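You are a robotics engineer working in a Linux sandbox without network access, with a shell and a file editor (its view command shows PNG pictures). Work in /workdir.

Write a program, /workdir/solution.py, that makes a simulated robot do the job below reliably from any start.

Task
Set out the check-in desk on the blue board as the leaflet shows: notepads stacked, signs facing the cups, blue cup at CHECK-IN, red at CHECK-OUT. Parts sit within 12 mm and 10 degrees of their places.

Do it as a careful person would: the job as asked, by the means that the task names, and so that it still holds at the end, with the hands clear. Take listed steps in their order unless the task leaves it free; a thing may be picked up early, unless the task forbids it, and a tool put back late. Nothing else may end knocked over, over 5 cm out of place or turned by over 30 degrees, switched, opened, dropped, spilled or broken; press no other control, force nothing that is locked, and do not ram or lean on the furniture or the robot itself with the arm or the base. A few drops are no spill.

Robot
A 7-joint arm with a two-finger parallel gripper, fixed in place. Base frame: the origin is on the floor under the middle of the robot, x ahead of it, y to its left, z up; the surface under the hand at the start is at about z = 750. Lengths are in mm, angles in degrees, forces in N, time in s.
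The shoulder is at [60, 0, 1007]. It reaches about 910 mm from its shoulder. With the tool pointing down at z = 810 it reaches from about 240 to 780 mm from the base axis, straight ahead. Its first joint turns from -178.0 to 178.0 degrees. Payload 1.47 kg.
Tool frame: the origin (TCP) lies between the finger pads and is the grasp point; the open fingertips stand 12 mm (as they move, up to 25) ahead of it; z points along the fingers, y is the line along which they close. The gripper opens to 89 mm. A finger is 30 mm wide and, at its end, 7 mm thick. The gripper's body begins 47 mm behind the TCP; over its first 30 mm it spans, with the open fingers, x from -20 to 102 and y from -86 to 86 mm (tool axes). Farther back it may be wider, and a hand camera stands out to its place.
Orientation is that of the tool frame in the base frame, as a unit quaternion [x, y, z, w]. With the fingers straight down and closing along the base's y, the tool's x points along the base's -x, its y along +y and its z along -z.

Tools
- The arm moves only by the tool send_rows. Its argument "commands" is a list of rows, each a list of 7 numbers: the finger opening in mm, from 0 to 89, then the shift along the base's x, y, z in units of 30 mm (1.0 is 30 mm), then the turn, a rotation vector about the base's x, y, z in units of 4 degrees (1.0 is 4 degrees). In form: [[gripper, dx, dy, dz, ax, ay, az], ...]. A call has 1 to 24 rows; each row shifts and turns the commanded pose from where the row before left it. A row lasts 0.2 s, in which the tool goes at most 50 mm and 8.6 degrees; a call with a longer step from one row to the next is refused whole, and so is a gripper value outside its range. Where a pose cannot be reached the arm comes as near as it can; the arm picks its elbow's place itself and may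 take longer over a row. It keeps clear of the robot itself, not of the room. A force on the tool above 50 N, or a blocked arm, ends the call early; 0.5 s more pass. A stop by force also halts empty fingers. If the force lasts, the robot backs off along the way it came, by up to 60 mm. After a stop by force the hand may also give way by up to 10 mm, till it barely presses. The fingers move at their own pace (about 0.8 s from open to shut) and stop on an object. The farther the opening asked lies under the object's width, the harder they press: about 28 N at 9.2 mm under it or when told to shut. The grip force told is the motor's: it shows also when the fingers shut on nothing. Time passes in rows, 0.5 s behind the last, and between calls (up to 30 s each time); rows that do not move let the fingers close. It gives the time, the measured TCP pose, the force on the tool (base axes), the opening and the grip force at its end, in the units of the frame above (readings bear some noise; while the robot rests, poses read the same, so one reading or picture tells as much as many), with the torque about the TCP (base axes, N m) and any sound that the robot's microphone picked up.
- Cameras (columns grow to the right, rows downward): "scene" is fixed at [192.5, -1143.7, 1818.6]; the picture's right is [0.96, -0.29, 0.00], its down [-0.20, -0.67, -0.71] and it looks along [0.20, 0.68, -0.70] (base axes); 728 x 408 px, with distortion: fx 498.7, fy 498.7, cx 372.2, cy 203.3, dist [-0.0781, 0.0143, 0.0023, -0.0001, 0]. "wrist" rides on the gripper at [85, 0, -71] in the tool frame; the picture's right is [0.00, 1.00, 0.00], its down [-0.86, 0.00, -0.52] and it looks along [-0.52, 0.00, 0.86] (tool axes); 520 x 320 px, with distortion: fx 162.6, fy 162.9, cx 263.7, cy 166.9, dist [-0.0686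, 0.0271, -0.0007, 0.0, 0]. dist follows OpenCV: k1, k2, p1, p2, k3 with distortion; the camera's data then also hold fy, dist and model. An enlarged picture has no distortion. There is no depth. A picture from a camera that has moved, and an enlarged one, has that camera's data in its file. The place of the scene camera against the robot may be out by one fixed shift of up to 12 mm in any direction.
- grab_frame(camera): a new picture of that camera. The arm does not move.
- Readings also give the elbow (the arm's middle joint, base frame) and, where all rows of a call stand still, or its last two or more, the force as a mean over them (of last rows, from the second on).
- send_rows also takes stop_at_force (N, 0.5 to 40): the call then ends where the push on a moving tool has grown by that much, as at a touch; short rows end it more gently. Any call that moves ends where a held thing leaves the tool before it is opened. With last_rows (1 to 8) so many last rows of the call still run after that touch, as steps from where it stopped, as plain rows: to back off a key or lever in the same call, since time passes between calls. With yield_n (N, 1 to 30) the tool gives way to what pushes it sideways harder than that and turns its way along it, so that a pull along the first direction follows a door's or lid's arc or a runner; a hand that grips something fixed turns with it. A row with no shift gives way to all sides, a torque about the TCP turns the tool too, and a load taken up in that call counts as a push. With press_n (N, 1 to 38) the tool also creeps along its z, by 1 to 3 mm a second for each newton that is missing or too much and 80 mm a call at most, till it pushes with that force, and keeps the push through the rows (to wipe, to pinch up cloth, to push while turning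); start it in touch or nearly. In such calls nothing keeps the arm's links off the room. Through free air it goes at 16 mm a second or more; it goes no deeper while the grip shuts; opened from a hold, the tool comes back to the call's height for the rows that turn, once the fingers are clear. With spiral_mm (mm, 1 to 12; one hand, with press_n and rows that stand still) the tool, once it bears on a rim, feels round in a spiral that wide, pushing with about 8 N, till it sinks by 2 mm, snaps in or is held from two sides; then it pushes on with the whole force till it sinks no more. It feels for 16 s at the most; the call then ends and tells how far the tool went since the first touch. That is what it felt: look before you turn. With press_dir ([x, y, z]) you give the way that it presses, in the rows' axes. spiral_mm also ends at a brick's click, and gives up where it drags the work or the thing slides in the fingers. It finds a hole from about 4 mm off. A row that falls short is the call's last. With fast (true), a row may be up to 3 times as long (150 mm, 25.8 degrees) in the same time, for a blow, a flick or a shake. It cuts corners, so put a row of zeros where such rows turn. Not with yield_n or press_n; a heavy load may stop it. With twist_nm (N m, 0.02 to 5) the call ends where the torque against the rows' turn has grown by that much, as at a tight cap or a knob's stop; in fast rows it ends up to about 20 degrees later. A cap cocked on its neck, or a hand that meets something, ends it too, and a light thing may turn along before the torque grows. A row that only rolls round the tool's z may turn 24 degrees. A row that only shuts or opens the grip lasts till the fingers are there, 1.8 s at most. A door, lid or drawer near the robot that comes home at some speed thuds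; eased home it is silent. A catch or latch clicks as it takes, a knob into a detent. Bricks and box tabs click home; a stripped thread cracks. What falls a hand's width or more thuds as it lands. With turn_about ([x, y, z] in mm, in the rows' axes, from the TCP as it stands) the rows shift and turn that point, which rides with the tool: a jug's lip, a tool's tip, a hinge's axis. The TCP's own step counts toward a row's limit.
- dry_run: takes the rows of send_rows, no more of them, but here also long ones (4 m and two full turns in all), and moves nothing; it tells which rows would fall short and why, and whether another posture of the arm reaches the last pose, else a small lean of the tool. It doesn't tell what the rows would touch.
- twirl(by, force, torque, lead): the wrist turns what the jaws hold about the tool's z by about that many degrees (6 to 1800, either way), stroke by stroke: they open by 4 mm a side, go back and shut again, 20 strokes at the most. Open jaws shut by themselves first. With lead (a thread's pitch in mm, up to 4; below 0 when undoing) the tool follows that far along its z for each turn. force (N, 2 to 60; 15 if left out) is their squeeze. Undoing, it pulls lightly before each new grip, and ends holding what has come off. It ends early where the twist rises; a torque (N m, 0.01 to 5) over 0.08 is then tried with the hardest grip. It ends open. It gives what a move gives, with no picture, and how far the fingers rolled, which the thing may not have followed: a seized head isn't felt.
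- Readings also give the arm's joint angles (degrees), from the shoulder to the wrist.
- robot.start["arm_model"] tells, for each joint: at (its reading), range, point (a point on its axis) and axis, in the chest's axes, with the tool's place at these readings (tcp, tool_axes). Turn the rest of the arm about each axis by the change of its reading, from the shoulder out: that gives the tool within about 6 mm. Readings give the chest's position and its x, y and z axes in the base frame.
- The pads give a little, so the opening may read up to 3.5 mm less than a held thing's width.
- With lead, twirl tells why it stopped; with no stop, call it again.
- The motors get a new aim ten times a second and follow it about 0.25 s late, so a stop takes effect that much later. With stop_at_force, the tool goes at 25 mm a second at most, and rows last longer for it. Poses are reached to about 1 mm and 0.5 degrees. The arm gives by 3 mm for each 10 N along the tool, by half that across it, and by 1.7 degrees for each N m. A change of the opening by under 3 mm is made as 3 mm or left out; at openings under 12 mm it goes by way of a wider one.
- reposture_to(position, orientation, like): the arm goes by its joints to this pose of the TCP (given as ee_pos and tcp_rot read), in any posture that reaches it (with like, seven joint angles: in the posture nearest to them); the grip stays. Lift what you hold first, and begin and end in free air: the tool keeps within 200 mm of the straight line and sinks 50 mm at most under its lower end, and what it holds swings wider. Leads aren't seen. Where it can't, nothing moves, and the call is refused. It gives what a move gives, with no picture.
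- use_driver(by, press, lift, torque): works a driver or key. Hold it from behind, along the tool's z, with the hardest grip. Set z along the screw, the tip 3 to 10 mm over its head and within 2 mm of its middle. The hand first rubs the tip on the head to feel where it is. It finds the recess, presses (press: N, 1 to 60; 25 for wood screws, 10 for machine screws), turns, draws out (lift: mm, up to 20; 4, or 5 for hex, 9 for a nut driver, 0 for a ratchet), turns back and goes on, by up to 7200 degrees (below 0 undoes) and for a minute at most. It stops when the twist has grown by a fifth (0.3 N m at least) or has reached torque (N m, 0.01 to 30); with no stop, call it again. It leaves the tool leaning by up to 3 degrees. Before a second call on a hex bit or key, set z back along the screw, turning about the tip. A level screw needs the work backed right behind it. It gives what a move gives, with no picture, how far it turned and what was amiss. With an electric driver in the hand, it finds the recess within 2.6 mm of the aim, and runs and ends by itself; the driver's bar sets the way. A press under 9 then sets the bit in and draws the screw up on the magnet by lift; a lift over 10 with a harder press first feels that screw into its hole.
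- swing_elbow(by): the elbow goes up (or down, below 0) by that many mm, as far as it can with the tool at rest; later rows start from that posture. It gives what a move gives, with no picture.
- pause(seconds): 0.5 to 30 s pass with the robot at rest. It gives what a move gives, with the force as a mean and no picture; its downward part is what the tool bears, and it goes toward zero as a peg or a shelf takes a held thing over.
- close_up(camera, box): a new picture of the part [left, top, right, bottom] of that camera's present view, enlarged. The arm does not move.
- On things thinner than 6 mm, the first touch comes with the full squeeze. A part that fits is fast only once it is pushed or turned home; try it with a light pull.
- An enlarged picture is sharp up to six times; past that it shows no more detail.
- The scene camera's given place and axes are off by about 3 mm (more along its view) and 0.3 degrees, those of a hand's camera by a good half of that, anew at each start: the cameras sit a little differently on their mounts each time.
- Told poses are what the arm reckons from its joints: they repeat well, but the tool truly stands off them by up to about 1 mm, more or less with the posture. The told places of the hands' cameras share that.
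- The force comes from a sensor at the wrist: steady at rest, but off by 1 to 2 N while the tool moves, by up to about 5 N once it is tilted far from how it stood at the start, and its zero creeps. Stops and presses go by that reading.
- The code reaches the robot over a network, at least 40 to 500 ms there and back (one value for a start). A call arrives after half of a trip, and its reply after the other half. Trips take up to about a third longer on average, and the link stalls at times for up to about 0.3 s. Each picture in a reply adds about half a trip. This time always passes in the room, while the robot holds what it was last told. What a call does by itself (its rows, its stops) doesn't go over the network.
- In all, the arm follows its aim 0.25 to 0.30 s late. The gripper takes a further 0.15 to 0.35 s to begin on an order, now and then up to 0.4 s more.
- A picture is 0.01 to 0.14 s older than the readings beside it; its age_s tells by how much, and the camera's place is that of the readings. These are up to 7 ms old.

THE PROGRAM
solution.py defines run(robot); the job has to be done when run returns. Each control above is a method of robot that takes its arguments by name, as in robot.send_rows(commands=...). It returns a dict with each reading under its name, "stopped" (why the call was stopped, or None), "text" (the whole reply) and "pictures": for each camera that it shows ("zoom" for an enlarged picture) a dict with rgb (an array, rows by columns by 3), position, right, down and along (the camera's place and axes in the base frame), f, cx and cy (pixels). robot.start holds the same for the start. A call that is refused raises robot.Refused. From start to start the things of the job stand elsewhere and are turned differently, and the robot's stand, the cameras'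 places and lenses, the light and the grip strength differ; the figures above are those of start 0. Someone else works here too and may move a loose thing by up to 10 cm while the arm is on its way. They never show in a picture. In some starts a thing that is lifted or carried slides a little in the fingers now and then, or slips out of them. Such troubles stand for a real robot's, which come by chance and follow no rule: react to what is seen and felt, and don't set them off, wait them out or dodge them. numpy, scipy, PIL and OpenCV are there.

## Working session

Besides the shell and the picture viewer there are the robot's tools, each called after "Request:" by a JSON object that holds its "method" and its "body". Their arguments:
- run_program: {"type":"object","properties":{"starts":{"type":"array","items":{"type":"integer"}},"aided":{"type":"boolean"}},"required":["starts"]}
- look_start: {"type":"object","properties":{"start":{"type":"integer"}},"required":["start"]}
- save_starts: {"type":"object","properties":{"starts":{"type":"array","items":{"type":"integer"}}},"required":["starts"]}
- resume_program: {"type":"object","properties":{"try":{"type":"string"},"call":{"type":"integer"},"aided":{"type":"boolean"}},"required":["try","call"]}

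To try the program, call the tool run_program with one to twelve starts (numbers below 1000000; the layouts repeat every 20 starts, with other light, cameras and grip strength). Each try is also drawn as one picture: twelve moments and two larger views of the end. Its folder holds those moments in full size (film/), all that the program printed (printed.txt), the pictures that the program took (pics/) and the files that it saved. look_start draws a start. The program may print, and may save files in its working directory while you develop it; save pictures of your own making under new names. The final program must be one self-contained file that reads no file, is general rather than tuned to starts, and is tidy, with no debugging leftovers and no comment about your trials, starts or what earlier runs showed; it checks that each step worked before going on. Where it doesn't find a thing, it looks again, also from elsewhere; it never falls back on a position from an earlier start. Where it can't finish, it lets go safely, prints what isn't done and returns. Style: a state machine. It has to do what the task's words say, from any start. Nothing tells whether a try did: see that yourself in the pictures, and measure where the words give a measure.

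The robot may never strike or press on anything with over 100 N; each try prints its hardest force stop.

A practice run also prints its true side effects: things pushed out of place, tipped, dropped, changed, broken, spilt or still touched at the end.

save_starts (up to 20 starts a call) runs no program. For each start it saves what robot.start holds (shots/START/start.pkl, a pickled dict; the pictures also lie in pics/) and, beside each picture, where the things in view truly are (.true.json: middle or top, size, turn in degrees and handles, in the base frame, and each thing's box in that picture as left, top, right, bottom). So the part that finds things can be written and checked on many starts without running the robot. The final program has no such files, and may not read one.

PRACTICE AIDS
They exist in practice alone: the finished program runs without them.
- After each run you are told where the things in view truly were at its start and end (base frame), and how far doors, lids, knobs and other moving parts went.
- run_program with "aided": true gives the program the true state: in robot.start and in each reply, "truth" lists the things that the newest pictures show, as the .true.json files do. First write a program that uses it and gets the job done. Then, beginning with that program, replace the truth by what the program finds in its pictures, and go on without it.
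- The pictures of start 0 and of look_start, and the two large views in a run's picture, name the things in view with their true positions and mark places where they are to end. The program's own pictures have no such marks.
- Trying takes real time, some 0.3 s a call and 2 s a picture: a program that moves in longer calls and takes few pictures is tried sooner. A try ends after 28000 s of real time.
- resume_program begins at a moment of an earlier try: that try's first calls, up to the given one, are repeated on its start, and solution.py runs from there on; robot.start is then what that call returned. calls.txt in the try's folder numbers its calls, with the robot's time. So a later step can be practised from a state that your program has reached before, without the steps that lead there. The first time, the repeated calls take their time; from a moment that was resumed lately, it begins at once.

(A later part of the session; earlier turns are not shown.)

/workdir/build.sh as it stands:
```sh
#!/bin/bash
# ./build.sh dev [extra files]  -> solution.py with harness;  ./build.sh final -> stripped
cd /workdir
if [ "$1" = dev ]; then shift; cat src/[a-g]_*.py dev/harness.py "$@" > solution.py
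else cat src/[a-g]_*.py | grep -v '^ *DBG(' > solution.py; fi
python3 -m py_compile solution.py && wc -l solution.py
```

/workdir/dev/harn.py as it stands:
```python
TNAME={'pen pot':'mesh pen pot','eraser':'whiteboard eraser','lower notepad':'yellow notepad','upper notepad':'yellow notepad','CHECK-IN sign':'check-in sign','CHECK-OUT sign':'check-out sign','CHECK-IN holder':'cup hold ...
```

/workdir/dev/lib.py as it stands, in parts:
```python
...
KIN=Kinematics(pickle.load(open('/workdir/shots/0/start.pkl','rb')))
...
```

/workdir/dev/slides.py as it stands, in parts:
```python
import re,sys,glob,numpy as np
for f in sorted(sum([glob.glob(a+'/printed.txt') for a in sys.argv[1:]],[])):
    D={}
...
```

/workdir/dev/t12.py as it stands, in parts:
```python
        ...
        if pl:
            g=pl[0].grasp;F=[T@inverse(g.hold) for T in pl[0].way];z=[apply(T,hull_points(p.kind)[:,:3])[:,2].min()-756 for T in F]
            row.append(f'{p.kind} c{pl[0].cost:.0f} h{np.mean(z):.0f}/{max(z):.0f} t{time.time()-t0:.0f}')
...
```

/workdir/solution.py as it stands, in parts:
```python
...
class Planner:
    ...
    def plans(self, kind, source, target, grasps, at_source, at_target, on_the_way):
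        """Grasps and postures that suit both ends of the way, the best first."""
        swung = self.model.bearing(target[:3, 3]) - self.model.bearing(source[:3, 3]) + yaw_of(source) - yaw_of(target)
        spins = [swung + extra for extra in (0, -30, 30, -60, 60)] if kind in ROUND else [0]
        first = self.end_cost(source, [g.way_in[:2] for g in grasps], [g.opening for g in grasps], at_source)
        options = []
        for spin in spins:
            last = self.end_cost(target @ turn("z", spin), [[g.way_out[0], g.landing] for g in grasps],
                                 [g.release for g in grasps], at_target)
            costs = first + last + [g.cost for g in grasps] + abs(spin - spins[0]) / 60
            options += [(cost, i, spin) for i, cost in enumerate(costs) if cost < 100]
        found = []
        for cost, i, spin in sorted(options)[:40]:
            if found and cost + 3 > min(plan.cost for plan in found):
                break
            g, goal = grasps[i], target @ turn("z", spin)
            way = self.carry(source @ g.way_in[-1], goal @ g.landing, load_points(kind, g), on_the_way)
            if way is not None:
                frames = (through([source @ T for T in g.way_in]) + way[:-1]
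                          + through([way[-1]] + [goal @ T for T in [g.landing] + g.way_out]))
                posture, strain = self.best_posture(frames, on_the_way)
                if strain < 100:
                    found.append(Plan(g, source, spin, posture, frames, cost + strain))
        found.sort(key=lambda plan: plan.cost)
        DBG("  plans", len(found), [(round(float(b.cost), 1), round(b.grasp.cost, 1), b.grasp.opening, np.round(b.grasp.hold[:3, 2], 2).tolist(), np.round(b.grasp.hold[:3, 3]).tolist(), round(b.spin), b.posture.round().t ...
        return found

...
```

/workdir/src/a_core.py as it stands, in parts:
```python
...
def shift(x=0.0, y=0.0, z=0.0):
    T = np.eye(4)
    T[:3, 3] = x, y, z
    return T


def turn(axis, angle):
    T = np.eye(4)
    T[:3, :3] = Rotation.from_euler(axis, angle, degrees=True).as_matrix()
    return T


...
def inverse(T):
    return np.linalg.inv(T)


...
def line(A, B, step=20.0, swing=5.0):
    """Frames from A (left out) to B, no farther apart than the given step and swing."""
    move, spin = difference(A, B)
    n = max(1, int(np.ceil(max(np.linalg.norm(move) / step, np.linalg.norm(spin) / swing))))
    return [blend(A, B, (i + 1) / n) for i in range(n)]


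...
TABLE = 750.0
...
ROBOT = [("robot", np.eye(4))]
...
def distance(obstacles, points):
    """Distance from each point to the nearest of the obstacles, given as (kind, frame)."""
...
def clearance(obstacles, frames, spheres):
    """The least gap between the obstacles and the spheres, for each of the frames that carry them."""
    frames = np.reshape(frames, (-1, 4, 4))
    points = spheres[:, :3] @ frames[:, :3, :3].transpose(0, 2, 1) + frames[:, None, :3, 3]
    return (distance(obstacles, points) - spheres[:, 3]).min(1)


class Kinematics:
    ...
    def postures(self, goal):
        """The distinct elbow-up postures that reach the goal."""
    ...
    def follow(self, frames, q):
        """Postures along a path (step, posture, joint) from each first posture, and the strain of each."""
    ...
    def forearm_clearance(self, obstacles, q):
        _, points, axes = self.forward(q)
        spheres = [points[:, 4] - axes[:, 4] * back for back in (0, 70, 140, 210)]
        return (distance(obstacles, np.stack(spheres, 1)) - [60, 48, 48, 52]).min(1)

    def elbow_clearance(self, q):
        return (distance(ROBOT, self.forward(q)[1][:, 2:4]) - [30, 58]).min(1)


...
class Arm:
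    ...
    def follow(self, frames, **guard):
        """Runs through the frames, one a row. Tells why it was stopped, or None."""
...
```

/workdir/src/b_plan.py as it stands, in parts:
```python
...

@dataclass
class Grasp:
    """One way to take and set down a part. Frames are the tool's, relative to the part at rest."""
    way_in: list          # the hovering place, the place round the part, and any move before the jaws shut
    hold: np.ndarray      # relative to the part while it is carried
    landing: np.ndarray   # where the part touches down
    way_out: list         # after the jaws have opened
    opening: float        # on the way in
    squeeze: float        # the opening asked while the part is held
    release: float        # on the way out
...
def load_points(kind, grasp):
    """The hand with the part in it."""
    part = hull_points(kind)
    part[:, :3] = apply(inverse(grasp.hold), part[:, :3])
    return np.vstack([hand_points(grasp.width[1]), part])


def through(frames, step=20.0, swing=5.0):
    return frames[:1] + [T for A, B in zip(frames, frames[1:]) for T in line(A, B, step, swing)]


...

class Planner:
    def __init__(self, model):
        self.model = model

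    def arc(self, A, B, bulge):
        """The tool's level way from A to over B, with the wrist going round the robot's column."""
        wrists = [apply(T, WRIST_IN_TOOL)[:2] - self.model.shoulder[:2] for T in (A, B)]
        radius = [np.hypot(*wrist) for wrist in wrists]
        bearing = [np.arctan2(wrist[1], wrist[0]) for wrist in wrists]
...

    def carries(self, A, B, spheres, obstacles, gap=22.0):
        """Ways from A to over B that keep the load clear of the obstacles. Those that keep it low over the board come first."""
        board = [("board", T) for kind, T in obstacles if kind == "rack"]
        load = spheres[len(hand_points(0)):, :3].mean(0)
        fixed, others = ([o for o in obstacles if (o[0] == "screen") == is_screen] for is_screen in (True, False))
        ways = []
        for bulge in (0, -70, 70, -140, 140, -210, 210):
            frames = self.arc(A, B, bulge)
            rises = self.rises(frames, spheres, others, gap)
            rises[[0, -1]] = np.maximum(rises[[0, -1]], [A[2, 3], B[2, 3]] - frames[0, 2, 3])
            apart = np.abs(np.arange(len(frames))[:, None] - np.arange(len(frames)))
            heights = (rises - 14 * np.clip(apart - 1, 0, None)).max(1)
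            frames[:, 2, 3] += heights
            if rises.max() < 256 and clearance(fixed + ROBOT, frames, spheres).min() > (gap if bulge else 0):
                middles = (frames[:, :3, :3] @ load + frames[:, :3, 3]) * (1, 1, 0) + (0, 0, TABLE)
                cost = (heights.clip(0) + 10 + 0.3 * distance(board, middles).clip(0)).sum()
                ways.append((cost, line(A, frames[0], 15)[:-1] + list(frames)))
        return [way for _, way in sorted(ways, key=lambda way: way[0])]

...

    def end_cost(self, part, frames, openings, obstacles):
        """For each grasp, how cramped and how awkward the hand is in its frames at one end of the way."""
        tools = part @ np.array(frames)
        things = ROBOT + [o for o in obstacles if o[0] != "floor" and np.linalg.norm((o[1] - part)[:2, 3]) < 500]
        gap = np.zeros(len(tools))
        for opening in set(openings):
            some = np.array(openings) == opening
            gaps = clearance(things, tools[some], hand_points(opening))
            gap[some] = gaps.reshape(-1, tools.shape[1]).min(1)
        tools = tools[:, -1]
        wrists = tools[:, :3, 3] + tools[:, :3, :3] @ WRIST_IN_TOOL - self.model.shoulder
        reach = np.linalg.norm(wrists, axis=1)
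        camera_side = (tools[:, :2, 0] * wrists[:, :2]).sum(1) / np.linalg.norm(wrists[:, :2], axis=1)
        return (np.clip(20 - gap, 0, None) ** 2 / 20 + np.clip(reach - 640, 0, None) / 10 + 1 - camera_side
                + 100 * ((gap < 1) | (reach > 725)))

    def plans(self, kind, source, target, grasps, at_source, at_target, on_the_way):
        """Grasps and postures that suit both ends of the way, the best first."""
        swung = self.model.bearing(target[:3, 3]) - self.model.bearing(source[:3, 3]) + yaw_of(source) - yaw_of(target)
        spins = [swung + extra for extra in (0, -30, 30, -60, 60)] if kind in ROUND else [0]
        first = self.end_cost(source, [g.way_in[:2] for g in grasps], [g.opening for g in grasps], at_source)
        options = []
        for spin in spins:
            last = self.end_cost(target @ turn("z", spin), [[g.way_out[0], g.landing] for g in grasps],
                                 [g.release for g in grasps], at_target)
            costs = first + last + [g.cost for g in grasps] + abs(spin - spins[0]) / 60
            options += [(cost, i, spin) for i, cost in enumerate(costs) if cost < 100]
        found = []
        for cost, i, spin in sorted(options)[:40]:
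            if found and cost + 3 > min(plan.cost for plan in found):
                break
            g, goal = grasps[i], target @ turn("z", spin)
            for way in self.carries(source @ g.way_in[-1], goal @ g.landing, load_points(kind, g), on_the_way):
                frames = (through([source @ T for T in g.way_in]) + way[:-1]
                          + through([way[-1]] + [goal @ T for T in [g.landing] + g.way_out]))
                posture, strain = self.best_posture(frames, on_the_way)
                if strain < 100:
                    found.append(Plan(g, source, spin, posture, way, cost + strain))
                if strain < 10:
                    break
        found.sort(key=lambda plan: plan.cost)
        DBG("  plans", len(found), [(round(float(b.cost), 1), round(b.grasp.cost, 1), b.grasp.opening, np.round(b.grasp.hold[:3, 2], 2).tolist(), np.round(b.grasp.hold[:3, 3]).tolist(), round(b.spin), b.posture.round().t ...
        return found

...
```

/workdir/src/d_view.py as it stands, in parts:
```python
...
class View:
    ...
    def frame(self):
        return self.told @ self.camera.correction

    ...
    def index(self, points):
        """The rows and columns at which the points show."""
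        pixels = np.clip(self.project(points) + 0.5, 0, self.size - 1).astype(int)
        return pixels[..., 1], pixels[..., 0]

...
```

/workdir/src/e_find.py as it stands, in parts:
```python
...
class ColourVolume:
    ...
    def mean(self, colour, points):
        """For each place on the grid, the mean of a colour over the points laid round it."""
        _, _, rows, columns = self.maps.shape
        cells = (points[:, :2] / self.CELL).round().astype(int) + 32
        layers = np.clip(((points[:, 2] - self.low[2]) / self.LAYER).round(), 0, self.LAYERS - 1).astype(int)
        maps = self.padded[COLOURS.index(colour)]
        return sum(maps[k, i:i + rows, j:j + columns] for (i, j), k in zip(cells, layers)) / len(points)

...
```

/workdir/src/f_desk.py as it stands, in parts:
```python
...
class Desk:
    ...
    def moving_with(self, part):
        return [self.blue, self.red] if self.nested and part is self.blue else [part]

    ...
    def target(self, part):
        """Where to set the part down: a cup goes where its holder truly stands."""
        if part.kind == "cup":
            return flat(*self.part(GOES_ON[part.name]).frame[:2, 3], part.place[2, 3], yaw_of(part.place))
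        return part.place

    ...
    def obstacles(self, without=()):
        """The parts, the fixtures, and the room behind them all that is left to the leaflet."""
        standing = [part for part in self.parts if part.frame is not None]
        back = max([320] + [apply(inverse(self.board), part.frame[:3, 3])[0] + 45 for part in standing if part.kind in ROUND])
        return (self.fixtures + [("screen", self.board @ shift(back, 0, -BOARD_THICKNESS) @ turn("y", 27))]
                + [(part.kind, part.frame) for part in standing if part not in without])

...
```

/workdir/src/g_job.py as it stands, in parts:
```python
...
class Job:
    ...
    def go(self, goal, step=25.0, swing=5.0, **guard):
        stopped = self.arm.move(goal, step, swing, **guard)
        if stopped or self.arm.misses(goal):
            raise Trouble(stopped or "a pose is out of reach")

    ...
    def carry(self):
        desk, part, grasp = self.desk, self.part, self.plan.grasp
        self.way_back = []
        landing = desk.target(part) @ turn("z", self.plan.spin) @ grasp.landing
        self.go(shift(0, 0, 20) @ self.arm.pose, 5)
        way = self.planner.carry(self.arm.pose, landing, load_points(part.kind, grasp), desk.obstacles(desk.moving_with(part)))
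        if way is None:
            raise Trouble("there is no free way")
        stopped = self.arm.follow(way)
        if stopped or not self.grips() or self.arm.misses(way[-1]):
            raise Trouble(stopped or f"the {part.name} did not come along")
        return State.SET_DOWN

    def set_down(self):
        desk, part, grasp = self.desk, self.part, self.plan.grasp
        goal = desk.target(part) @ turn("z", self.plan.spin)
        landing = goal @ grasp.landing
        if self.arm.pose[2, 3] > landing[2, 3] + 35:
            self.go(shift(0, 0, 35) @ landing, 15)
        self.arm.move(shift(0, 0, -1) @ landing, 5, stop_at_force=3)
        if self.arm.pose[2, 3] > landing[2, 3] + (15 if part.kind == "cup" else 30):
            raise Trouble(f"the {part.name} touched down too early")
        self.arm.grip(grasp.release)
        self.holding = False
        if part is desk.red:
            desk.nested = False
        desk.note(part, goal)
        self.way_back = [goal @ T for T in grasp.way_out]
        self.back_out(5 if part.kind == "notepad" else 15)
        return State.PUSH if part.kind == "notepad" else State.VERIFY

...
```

View /workdir/dev/m0.png

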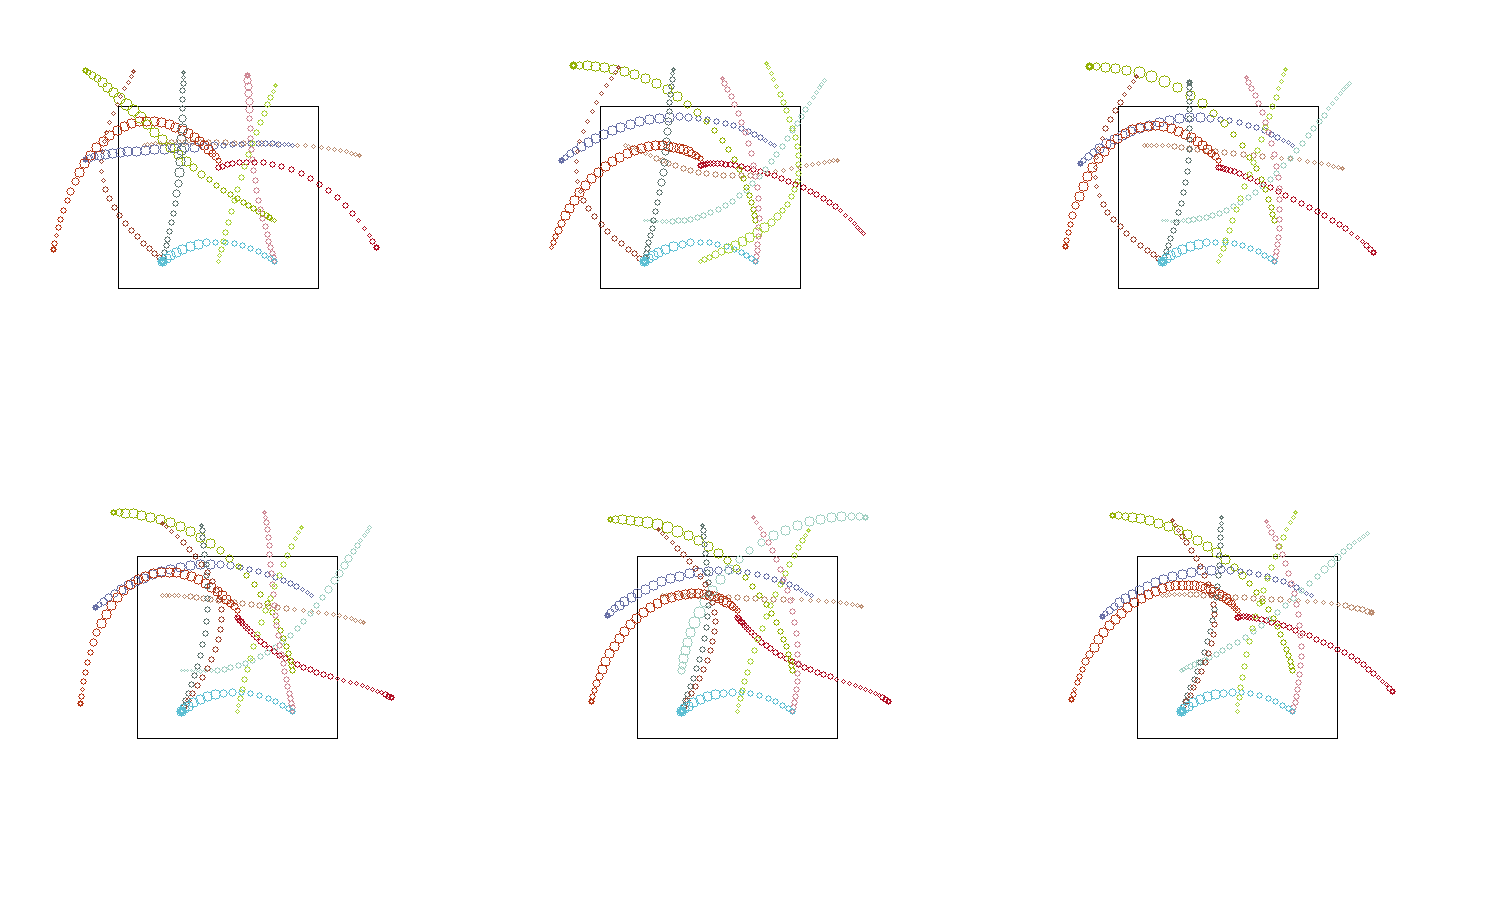

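```bash
cd /workdir; python3 - <<'EOF'
p='src/b_plan.py';s=open(p).read()
a=s.index("    def carries(self");b=s.index("    def end_cost")
s=s[:a]+'''    def carry(self, A, B, spheres, obstacles, bulge=0, gap=22.0):
        """A way from A to over B that is no higher than the obstacles call for, or None."""
        frames = self.arc(A, B, bulge)
        rises = self.rises(frames, spheres, obstacles, gap)
        if rises.max() == 256:
            return None
        rises[[0, -1]] = np.maximum(rises[[0, -1]], [A[2, 3], B[2, 3]] - frames[0, 2, 3])
        apart = np.abs(np.arange(len(frames))[:, None] - np.arange(len(frames)))
        frames[:, 2, 3] += (rises - 14 * np.clip(apart - 1, 0, None)).max(1)
        return line(A, frames[0], 15)[:-1] + list(frames)

    def lowest_carry(self, A, q, B, kind, grasp, obstacles):
        """Of the ways that the arm can follow from the posture q, the one that keeps the part lowest and nearest to the board."""
        spheres, board = load_points(kind, grasp), [("board", T) for name, T in obstacles if name == "rack"]
        ways = []
        for bulge in (0, -70, 70, -140, 140, -210, 210):
            way = self.carry(A, B, spheres, obstacles, bulge)
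            if way is not None and (not bulge or clearance(ROBOT, way, spheres).min() > 25):
                part = (np.array(way) @ inverse(grasp.hold))[:, :3, 3]
                exposure = (part[:, 2] - TABLE + 0.5 * distance(board, part * (1, 1, 0) + (0, 0, TABLE)).clip(0)).mean()
                strain = self.strain(way + line(way[-1], B), np.array([q]), obstacles)[0]
                if strain < 100:
                    ways.append((exposure + len(way) / 2 + 2 * strain, way))
        return min(ways, key=lambda way: way[0])[1] if ways else None

    def strain(self, frames, q, obstacles):
        """How hard it is for the arm to follow the frames, from each of the first postures."""
        track, strain = self.model.follow(frames, q)
        forearm, elbow = (gaps.reshape(track.shape[:2]).min(0) for gaps in (
            self.model.forearm_clearance(obstacles + ROBOT, track.reshape(-1, 7)), self.model.elbow_clearance(track.reshape(-1, 7))))
        return (strain + np.clip(25 - forearm, 0, None) + 100 * (forearm < 3) + np.clip(10 - elbow, 0, None) / 4
                + np.abs(track[..., [4, 6]]).max(0).sum(1) / 100)

    def best_posture(self, frames, obstacles):
        """The first posture from which the arm follows the frames most easily, and its strain."""
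        q = self.model.postures(frames[0])
        if not len(q):
            return None, np.inf
        strain = self.strain(frames, q, obstacles)
        return q[strain.argmin()], strain.min()

'''+s[b:]
old=s[s.index("            for way in self.carries("):s.index("        found.sort(key")]
new='''            way = self.carry(source @ g.way_in[-1], goal @ g.landing, load_points(kind, g), on_the_way)
            if way is not None:
                frames = (through([source @ T for T in g.way_in]) + way[:-1]
                          + through([way[-1]] + [goal @ T for T in [g.landing] + g.way_out]))
                posture, strain = self.best_posture(frames, on_the_way)
                if strain < 100:
                    found.append(Plan(g, goal, posture, cost + strain))
'''
s=s.replace(old,new)
a=s.index("@dataclass\nclass Plan:");b=s.index("class Planner")
s=s[:a]+'''@dataclass
class Plan:
    grasp: Grasp
    goal: np.ndarray      # the part's frame when it is set down; a round part may be turned as suits the arm
    posture: np.ndarray   # at the hovering place
    cost: float


'''+s[b:]
s=s.replace("round(b.spin), ","")
open(p,'w').write(s)
p='src/g_job.py';s=open(p).read()
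s=s.replace('''        landing = desk.target(part) @ turn("z", self.plan.spin) @ grasp.landing
        self.go(shift(0, 0, 20) @ self.arm.pose, 5)
        way = self.planner.carry(self.arm.pose, landing, load_points(part.kind, grasp), desk.obstacles(desk.moving_with(part)))
''','''        self.go(shift(0, 0, 15) @ self.arm.pose, 5)
        way = self.planner.lowest_carry(self.arm.pose, self.arm.joints, self.plan.goal @ grasp.landing, part.kind, grasp,
                                        desk.obstacles(desk.moving_with(part)))
''').replace('''        goal = desk.target(part) @ turn("z", self.plan.spin)
''','''        goal = self.plan.goal
''')
open(p,'w').write(s)
p='dev/t12.py';s=open(p).read()
s=s.replace("g=pl[0].grasp;F=[T@inverse(g.hold) for T in pl[0].way]","g=pl[0].grasp;q=KIN.follow(through([p.frame@T for T in g.way_in]),pl[0].posture[None])[0][-1,0];way=P.lowest_carry(p.frame@g.way_in[-1],q,pl[0].goal@g.landing,p.kind,g,desk.obstacles(desk.moving_with(p)));F=[T@inverse(g.hold) for T in way]")
open(p,'w').write(s)
EOF
cd dev; python3 t12.py 0 6 > f1.txt & python3 t12.py 1 6 > f2.txt; wait; cat f1.txt f2.txt
```

```text
010_start1 pot c0 h35/50 t2 | eraser c1 h70/122 t1 | notepad c8 h93/112 t4 | notepad c5 h58/64 t1 | sign c14 h64/119 t1 | sign c10 h80/126 t1 | holder c6 h58/70 t3 | holder c4 h59/70 t1 | cup c4 h54/70 t2 | cup c0 h75/108 t1 | gel c3 h54/70 t3
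010_start19 pot c0 h35/50 t2 | eraser c0 h66/122 t1 | notepad c7 h101/124 t2 | notepad c8 h55/68 t3 | sign c9 h49/63 t1 | sign c12 h81/126 t1 | holder c3 h57/70 t1 | holder c1 h58/70 t1 | cup c4 h55/74 t1 | cup c0 h74/108 t1 | gel c17 h45/66 t6
011_start3 pot c0 h35/50 t1 | eraser c1 h68/122 t1 | notepad c8 h103/124 t3 | notepad c5 h55/64 t1 | sign c10 h49/63 t1 | sign c11 h82/126 t1 | holder c1 h59/70 t1 | holder c2 h57/70 t1 | cup c4 h56/70 t2 | cup c0 h75/108 t1 | gel c9 h46/66 t6
011_start4 pot c0 h35/50 t2 | eraser c1 h69/122 t1 | notepad c8 h93/112 t3 | notepad c4 h55/64 t1 | sign c19 h53/90 t2 | sign c9 h85/126 t2 | holder c3 h58/70 t1 | holder c5 h56/70 t1 | cup c4 h56/70 t4 | cup c0 h75/108 t1 | gel c6 h52/70 t4
011_start6 pot c0 h36/50 t1 | eraser c0 h64/122 t1 | notepad c9 h102/124 t3 | notepad c4 h55/64 t1 | sign c17 h70/123 t1 | sign c8 h81/126 t1 | holder c3 h57/70 t1 | holder c3 h57/70 t1 | cup c2 h55/70 t1 | cup c0 h75/108 t1 | gel c7 h50/66 t4
011_start8 pot c0 h34/50 t1 | eraser c0 h63/122 t1 | notepad c9 h98/124 t4 | notepad c4 h56/64 t1 | sign c17 h48/63 t1 | sign c8 h85/124 t2 | holder c4 h57/70 t3 | holder c3 h58/70 t1 | cup c4 h56/70 t4 | cup c0 h75/108 t1 | gel c7 h51/70 t4
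010_start12 pot c2 h35/50 t1 | eraser c1 h67/122 t1 | notepad c17 h85/108 t6 | notepad c2 h52/60 t1 | sign c32 h60/110 t1 | sign c5 h78/126 t1 | holder c5 h58/70 t4 | holder c6 h55/70 t1 | cup c6 h56/74 t3 | cup c0 h78/108 t1 | gel c8 h46/66 t2
010_start2 pot c0 h36/50 t1 | eraser c1 h67/122 t1 | notepad c8 h94/116 t4 | notepad c5 h55/64 t2 | sign c13 h65/122 t1 | sign c9 h87/133 t1 | holder c1 h58/70 t1 | holder c2 h58/70 t1 | cup c4 h56/70 t2 | cup c0 h75/108 t1 | gel c6 h46/66 t4
011_start32 pot c2 h35/50 t1 | eraser c1 h67/122 t1 | notepad c17 h85/108 t6 | notepad c2 h52/60 t1 | sign c32 h60/110 t1 | sign c5 h78/126 t1 | holder c5 h58/70 t4 | holder c6 h55/70 t1 | cup c6 h56/74 t3 | cup c0 h78/108 t1 | gel c8 h46/66 t2
011_start5 pot c0 h35/50 t1 | eraser c0 h64/122 t1 | notepad c9 h99/124 t4 | notepad c4 h56/64 t1 | sign c14 h58/110 t1 | sign c9 h86/126 t2 | holder c1 h58/70 t1 | holder c2 h57/70 t1 | cup c4 h55/70 t3 | cup c0 h75/108 t1 | gel c6 h52/70 t5
011_start7 pot c0 h38/54 t2 | eraser c1 h69/122 t1 | notepad c9 h102/124 t3 | notepad c4 h59/64 t1 | sign c17 h48/63 t1 | sign c8 h77/126 t2 | holder c7 h56/70 t5 | holder c2 h58/70 t1 | cup c4 h56/70 t3 | cup c0 h75/108 t1 | gel c7 h50/70 t4
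011_start9 pot c0 h36/50 t1 | eraser c1 h69/122 t1 | notepad c8 h93/112 t3 | notepad c4 h55/64 t2 | sign c15 h62/122 t1 | sign c8 h96/173 t2 | holder c3 h58/70 t2 | holder c2 h59/70 t1 | cup c3 h55/70 t3 | cup c0 h75/108 t1 | gel c7 h49/66 t4
```

View /workdir/dev/m0.png

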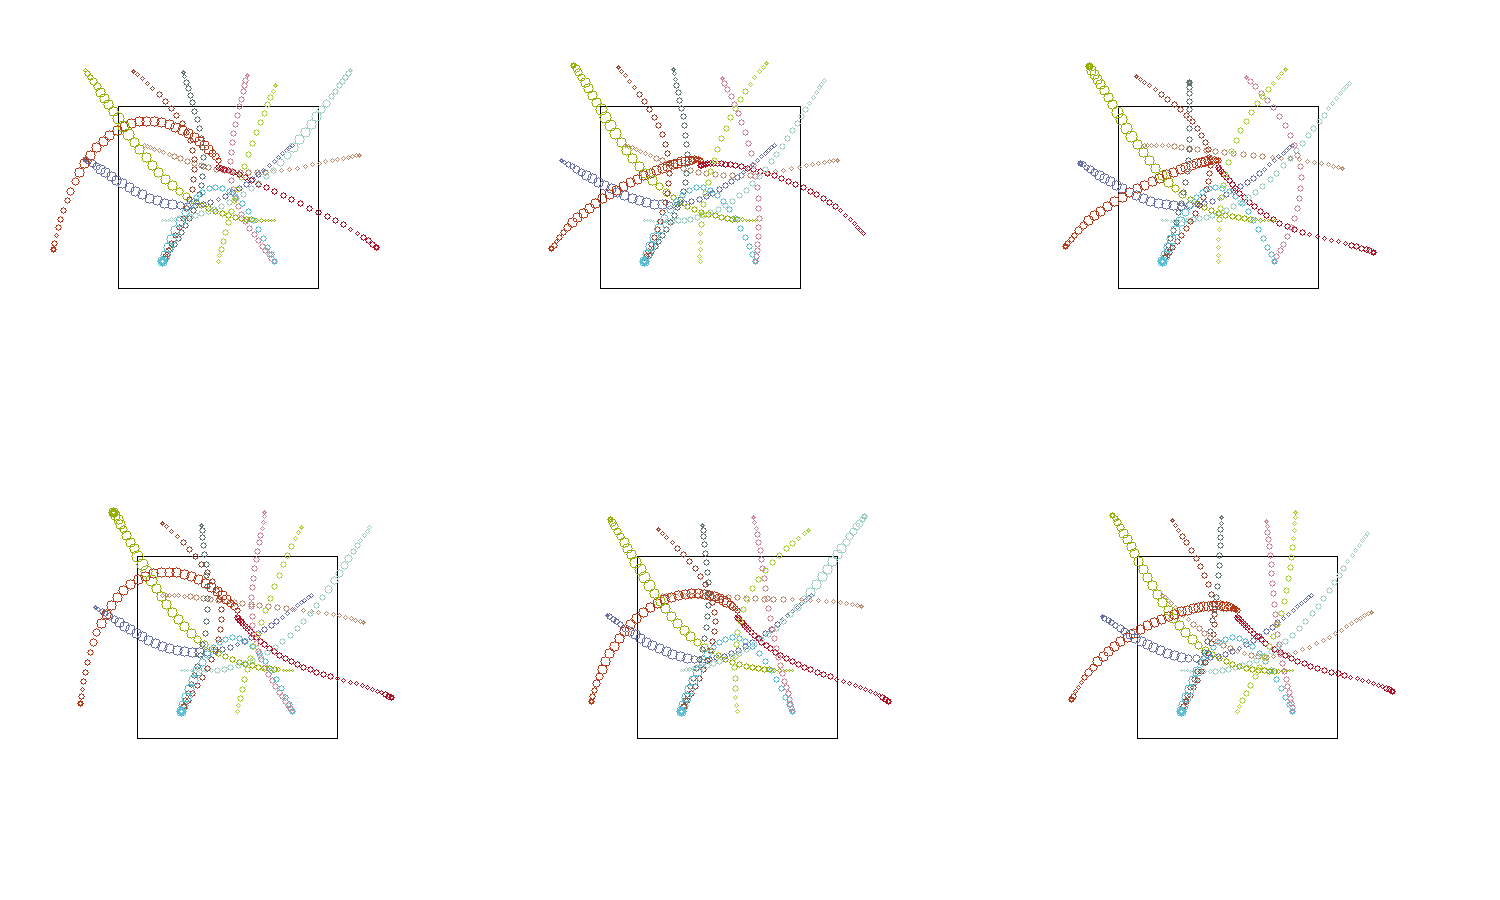

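```bash
cd /workdir; sed -i 's|ways.append((exposure + len(way) / 2 + 2 \* strain, way))|ways.append((exposure * (0.5 + len(way) / 50) + 2 * strain, way))|' src/b_plan.py; ./build.sh dev; cat > dev/sum.py <<'EOF'
"""python3 sum.py 013 : one line per try"""
import sys,glob,re
for d in sorted(glob.glob(f'/workdir/runs/{sys.argv[1]}_*'),key=lambda d:int(d.split('start')[1])):
    t=open(d+'/printed.txt').read().splitlines();ev=[];cur=''
    for l in t:
        if l.startswith('STATE'):
            cur=' '.join(l.split()[2:-1])
            if l.split()[1]=='SEARCH': ev.append('S:'+cur)
        elif not l.startswith(' ') and not l.startswith('stopped'): ev.append((f'[{cur}] ' if ':' in l[:12] else '')+re.sub('; the commanded.*','',l)[:110])
    print(d.split('_')[-1],' | '.join(ev))
EOF
```

```text
1725 solution.py
```

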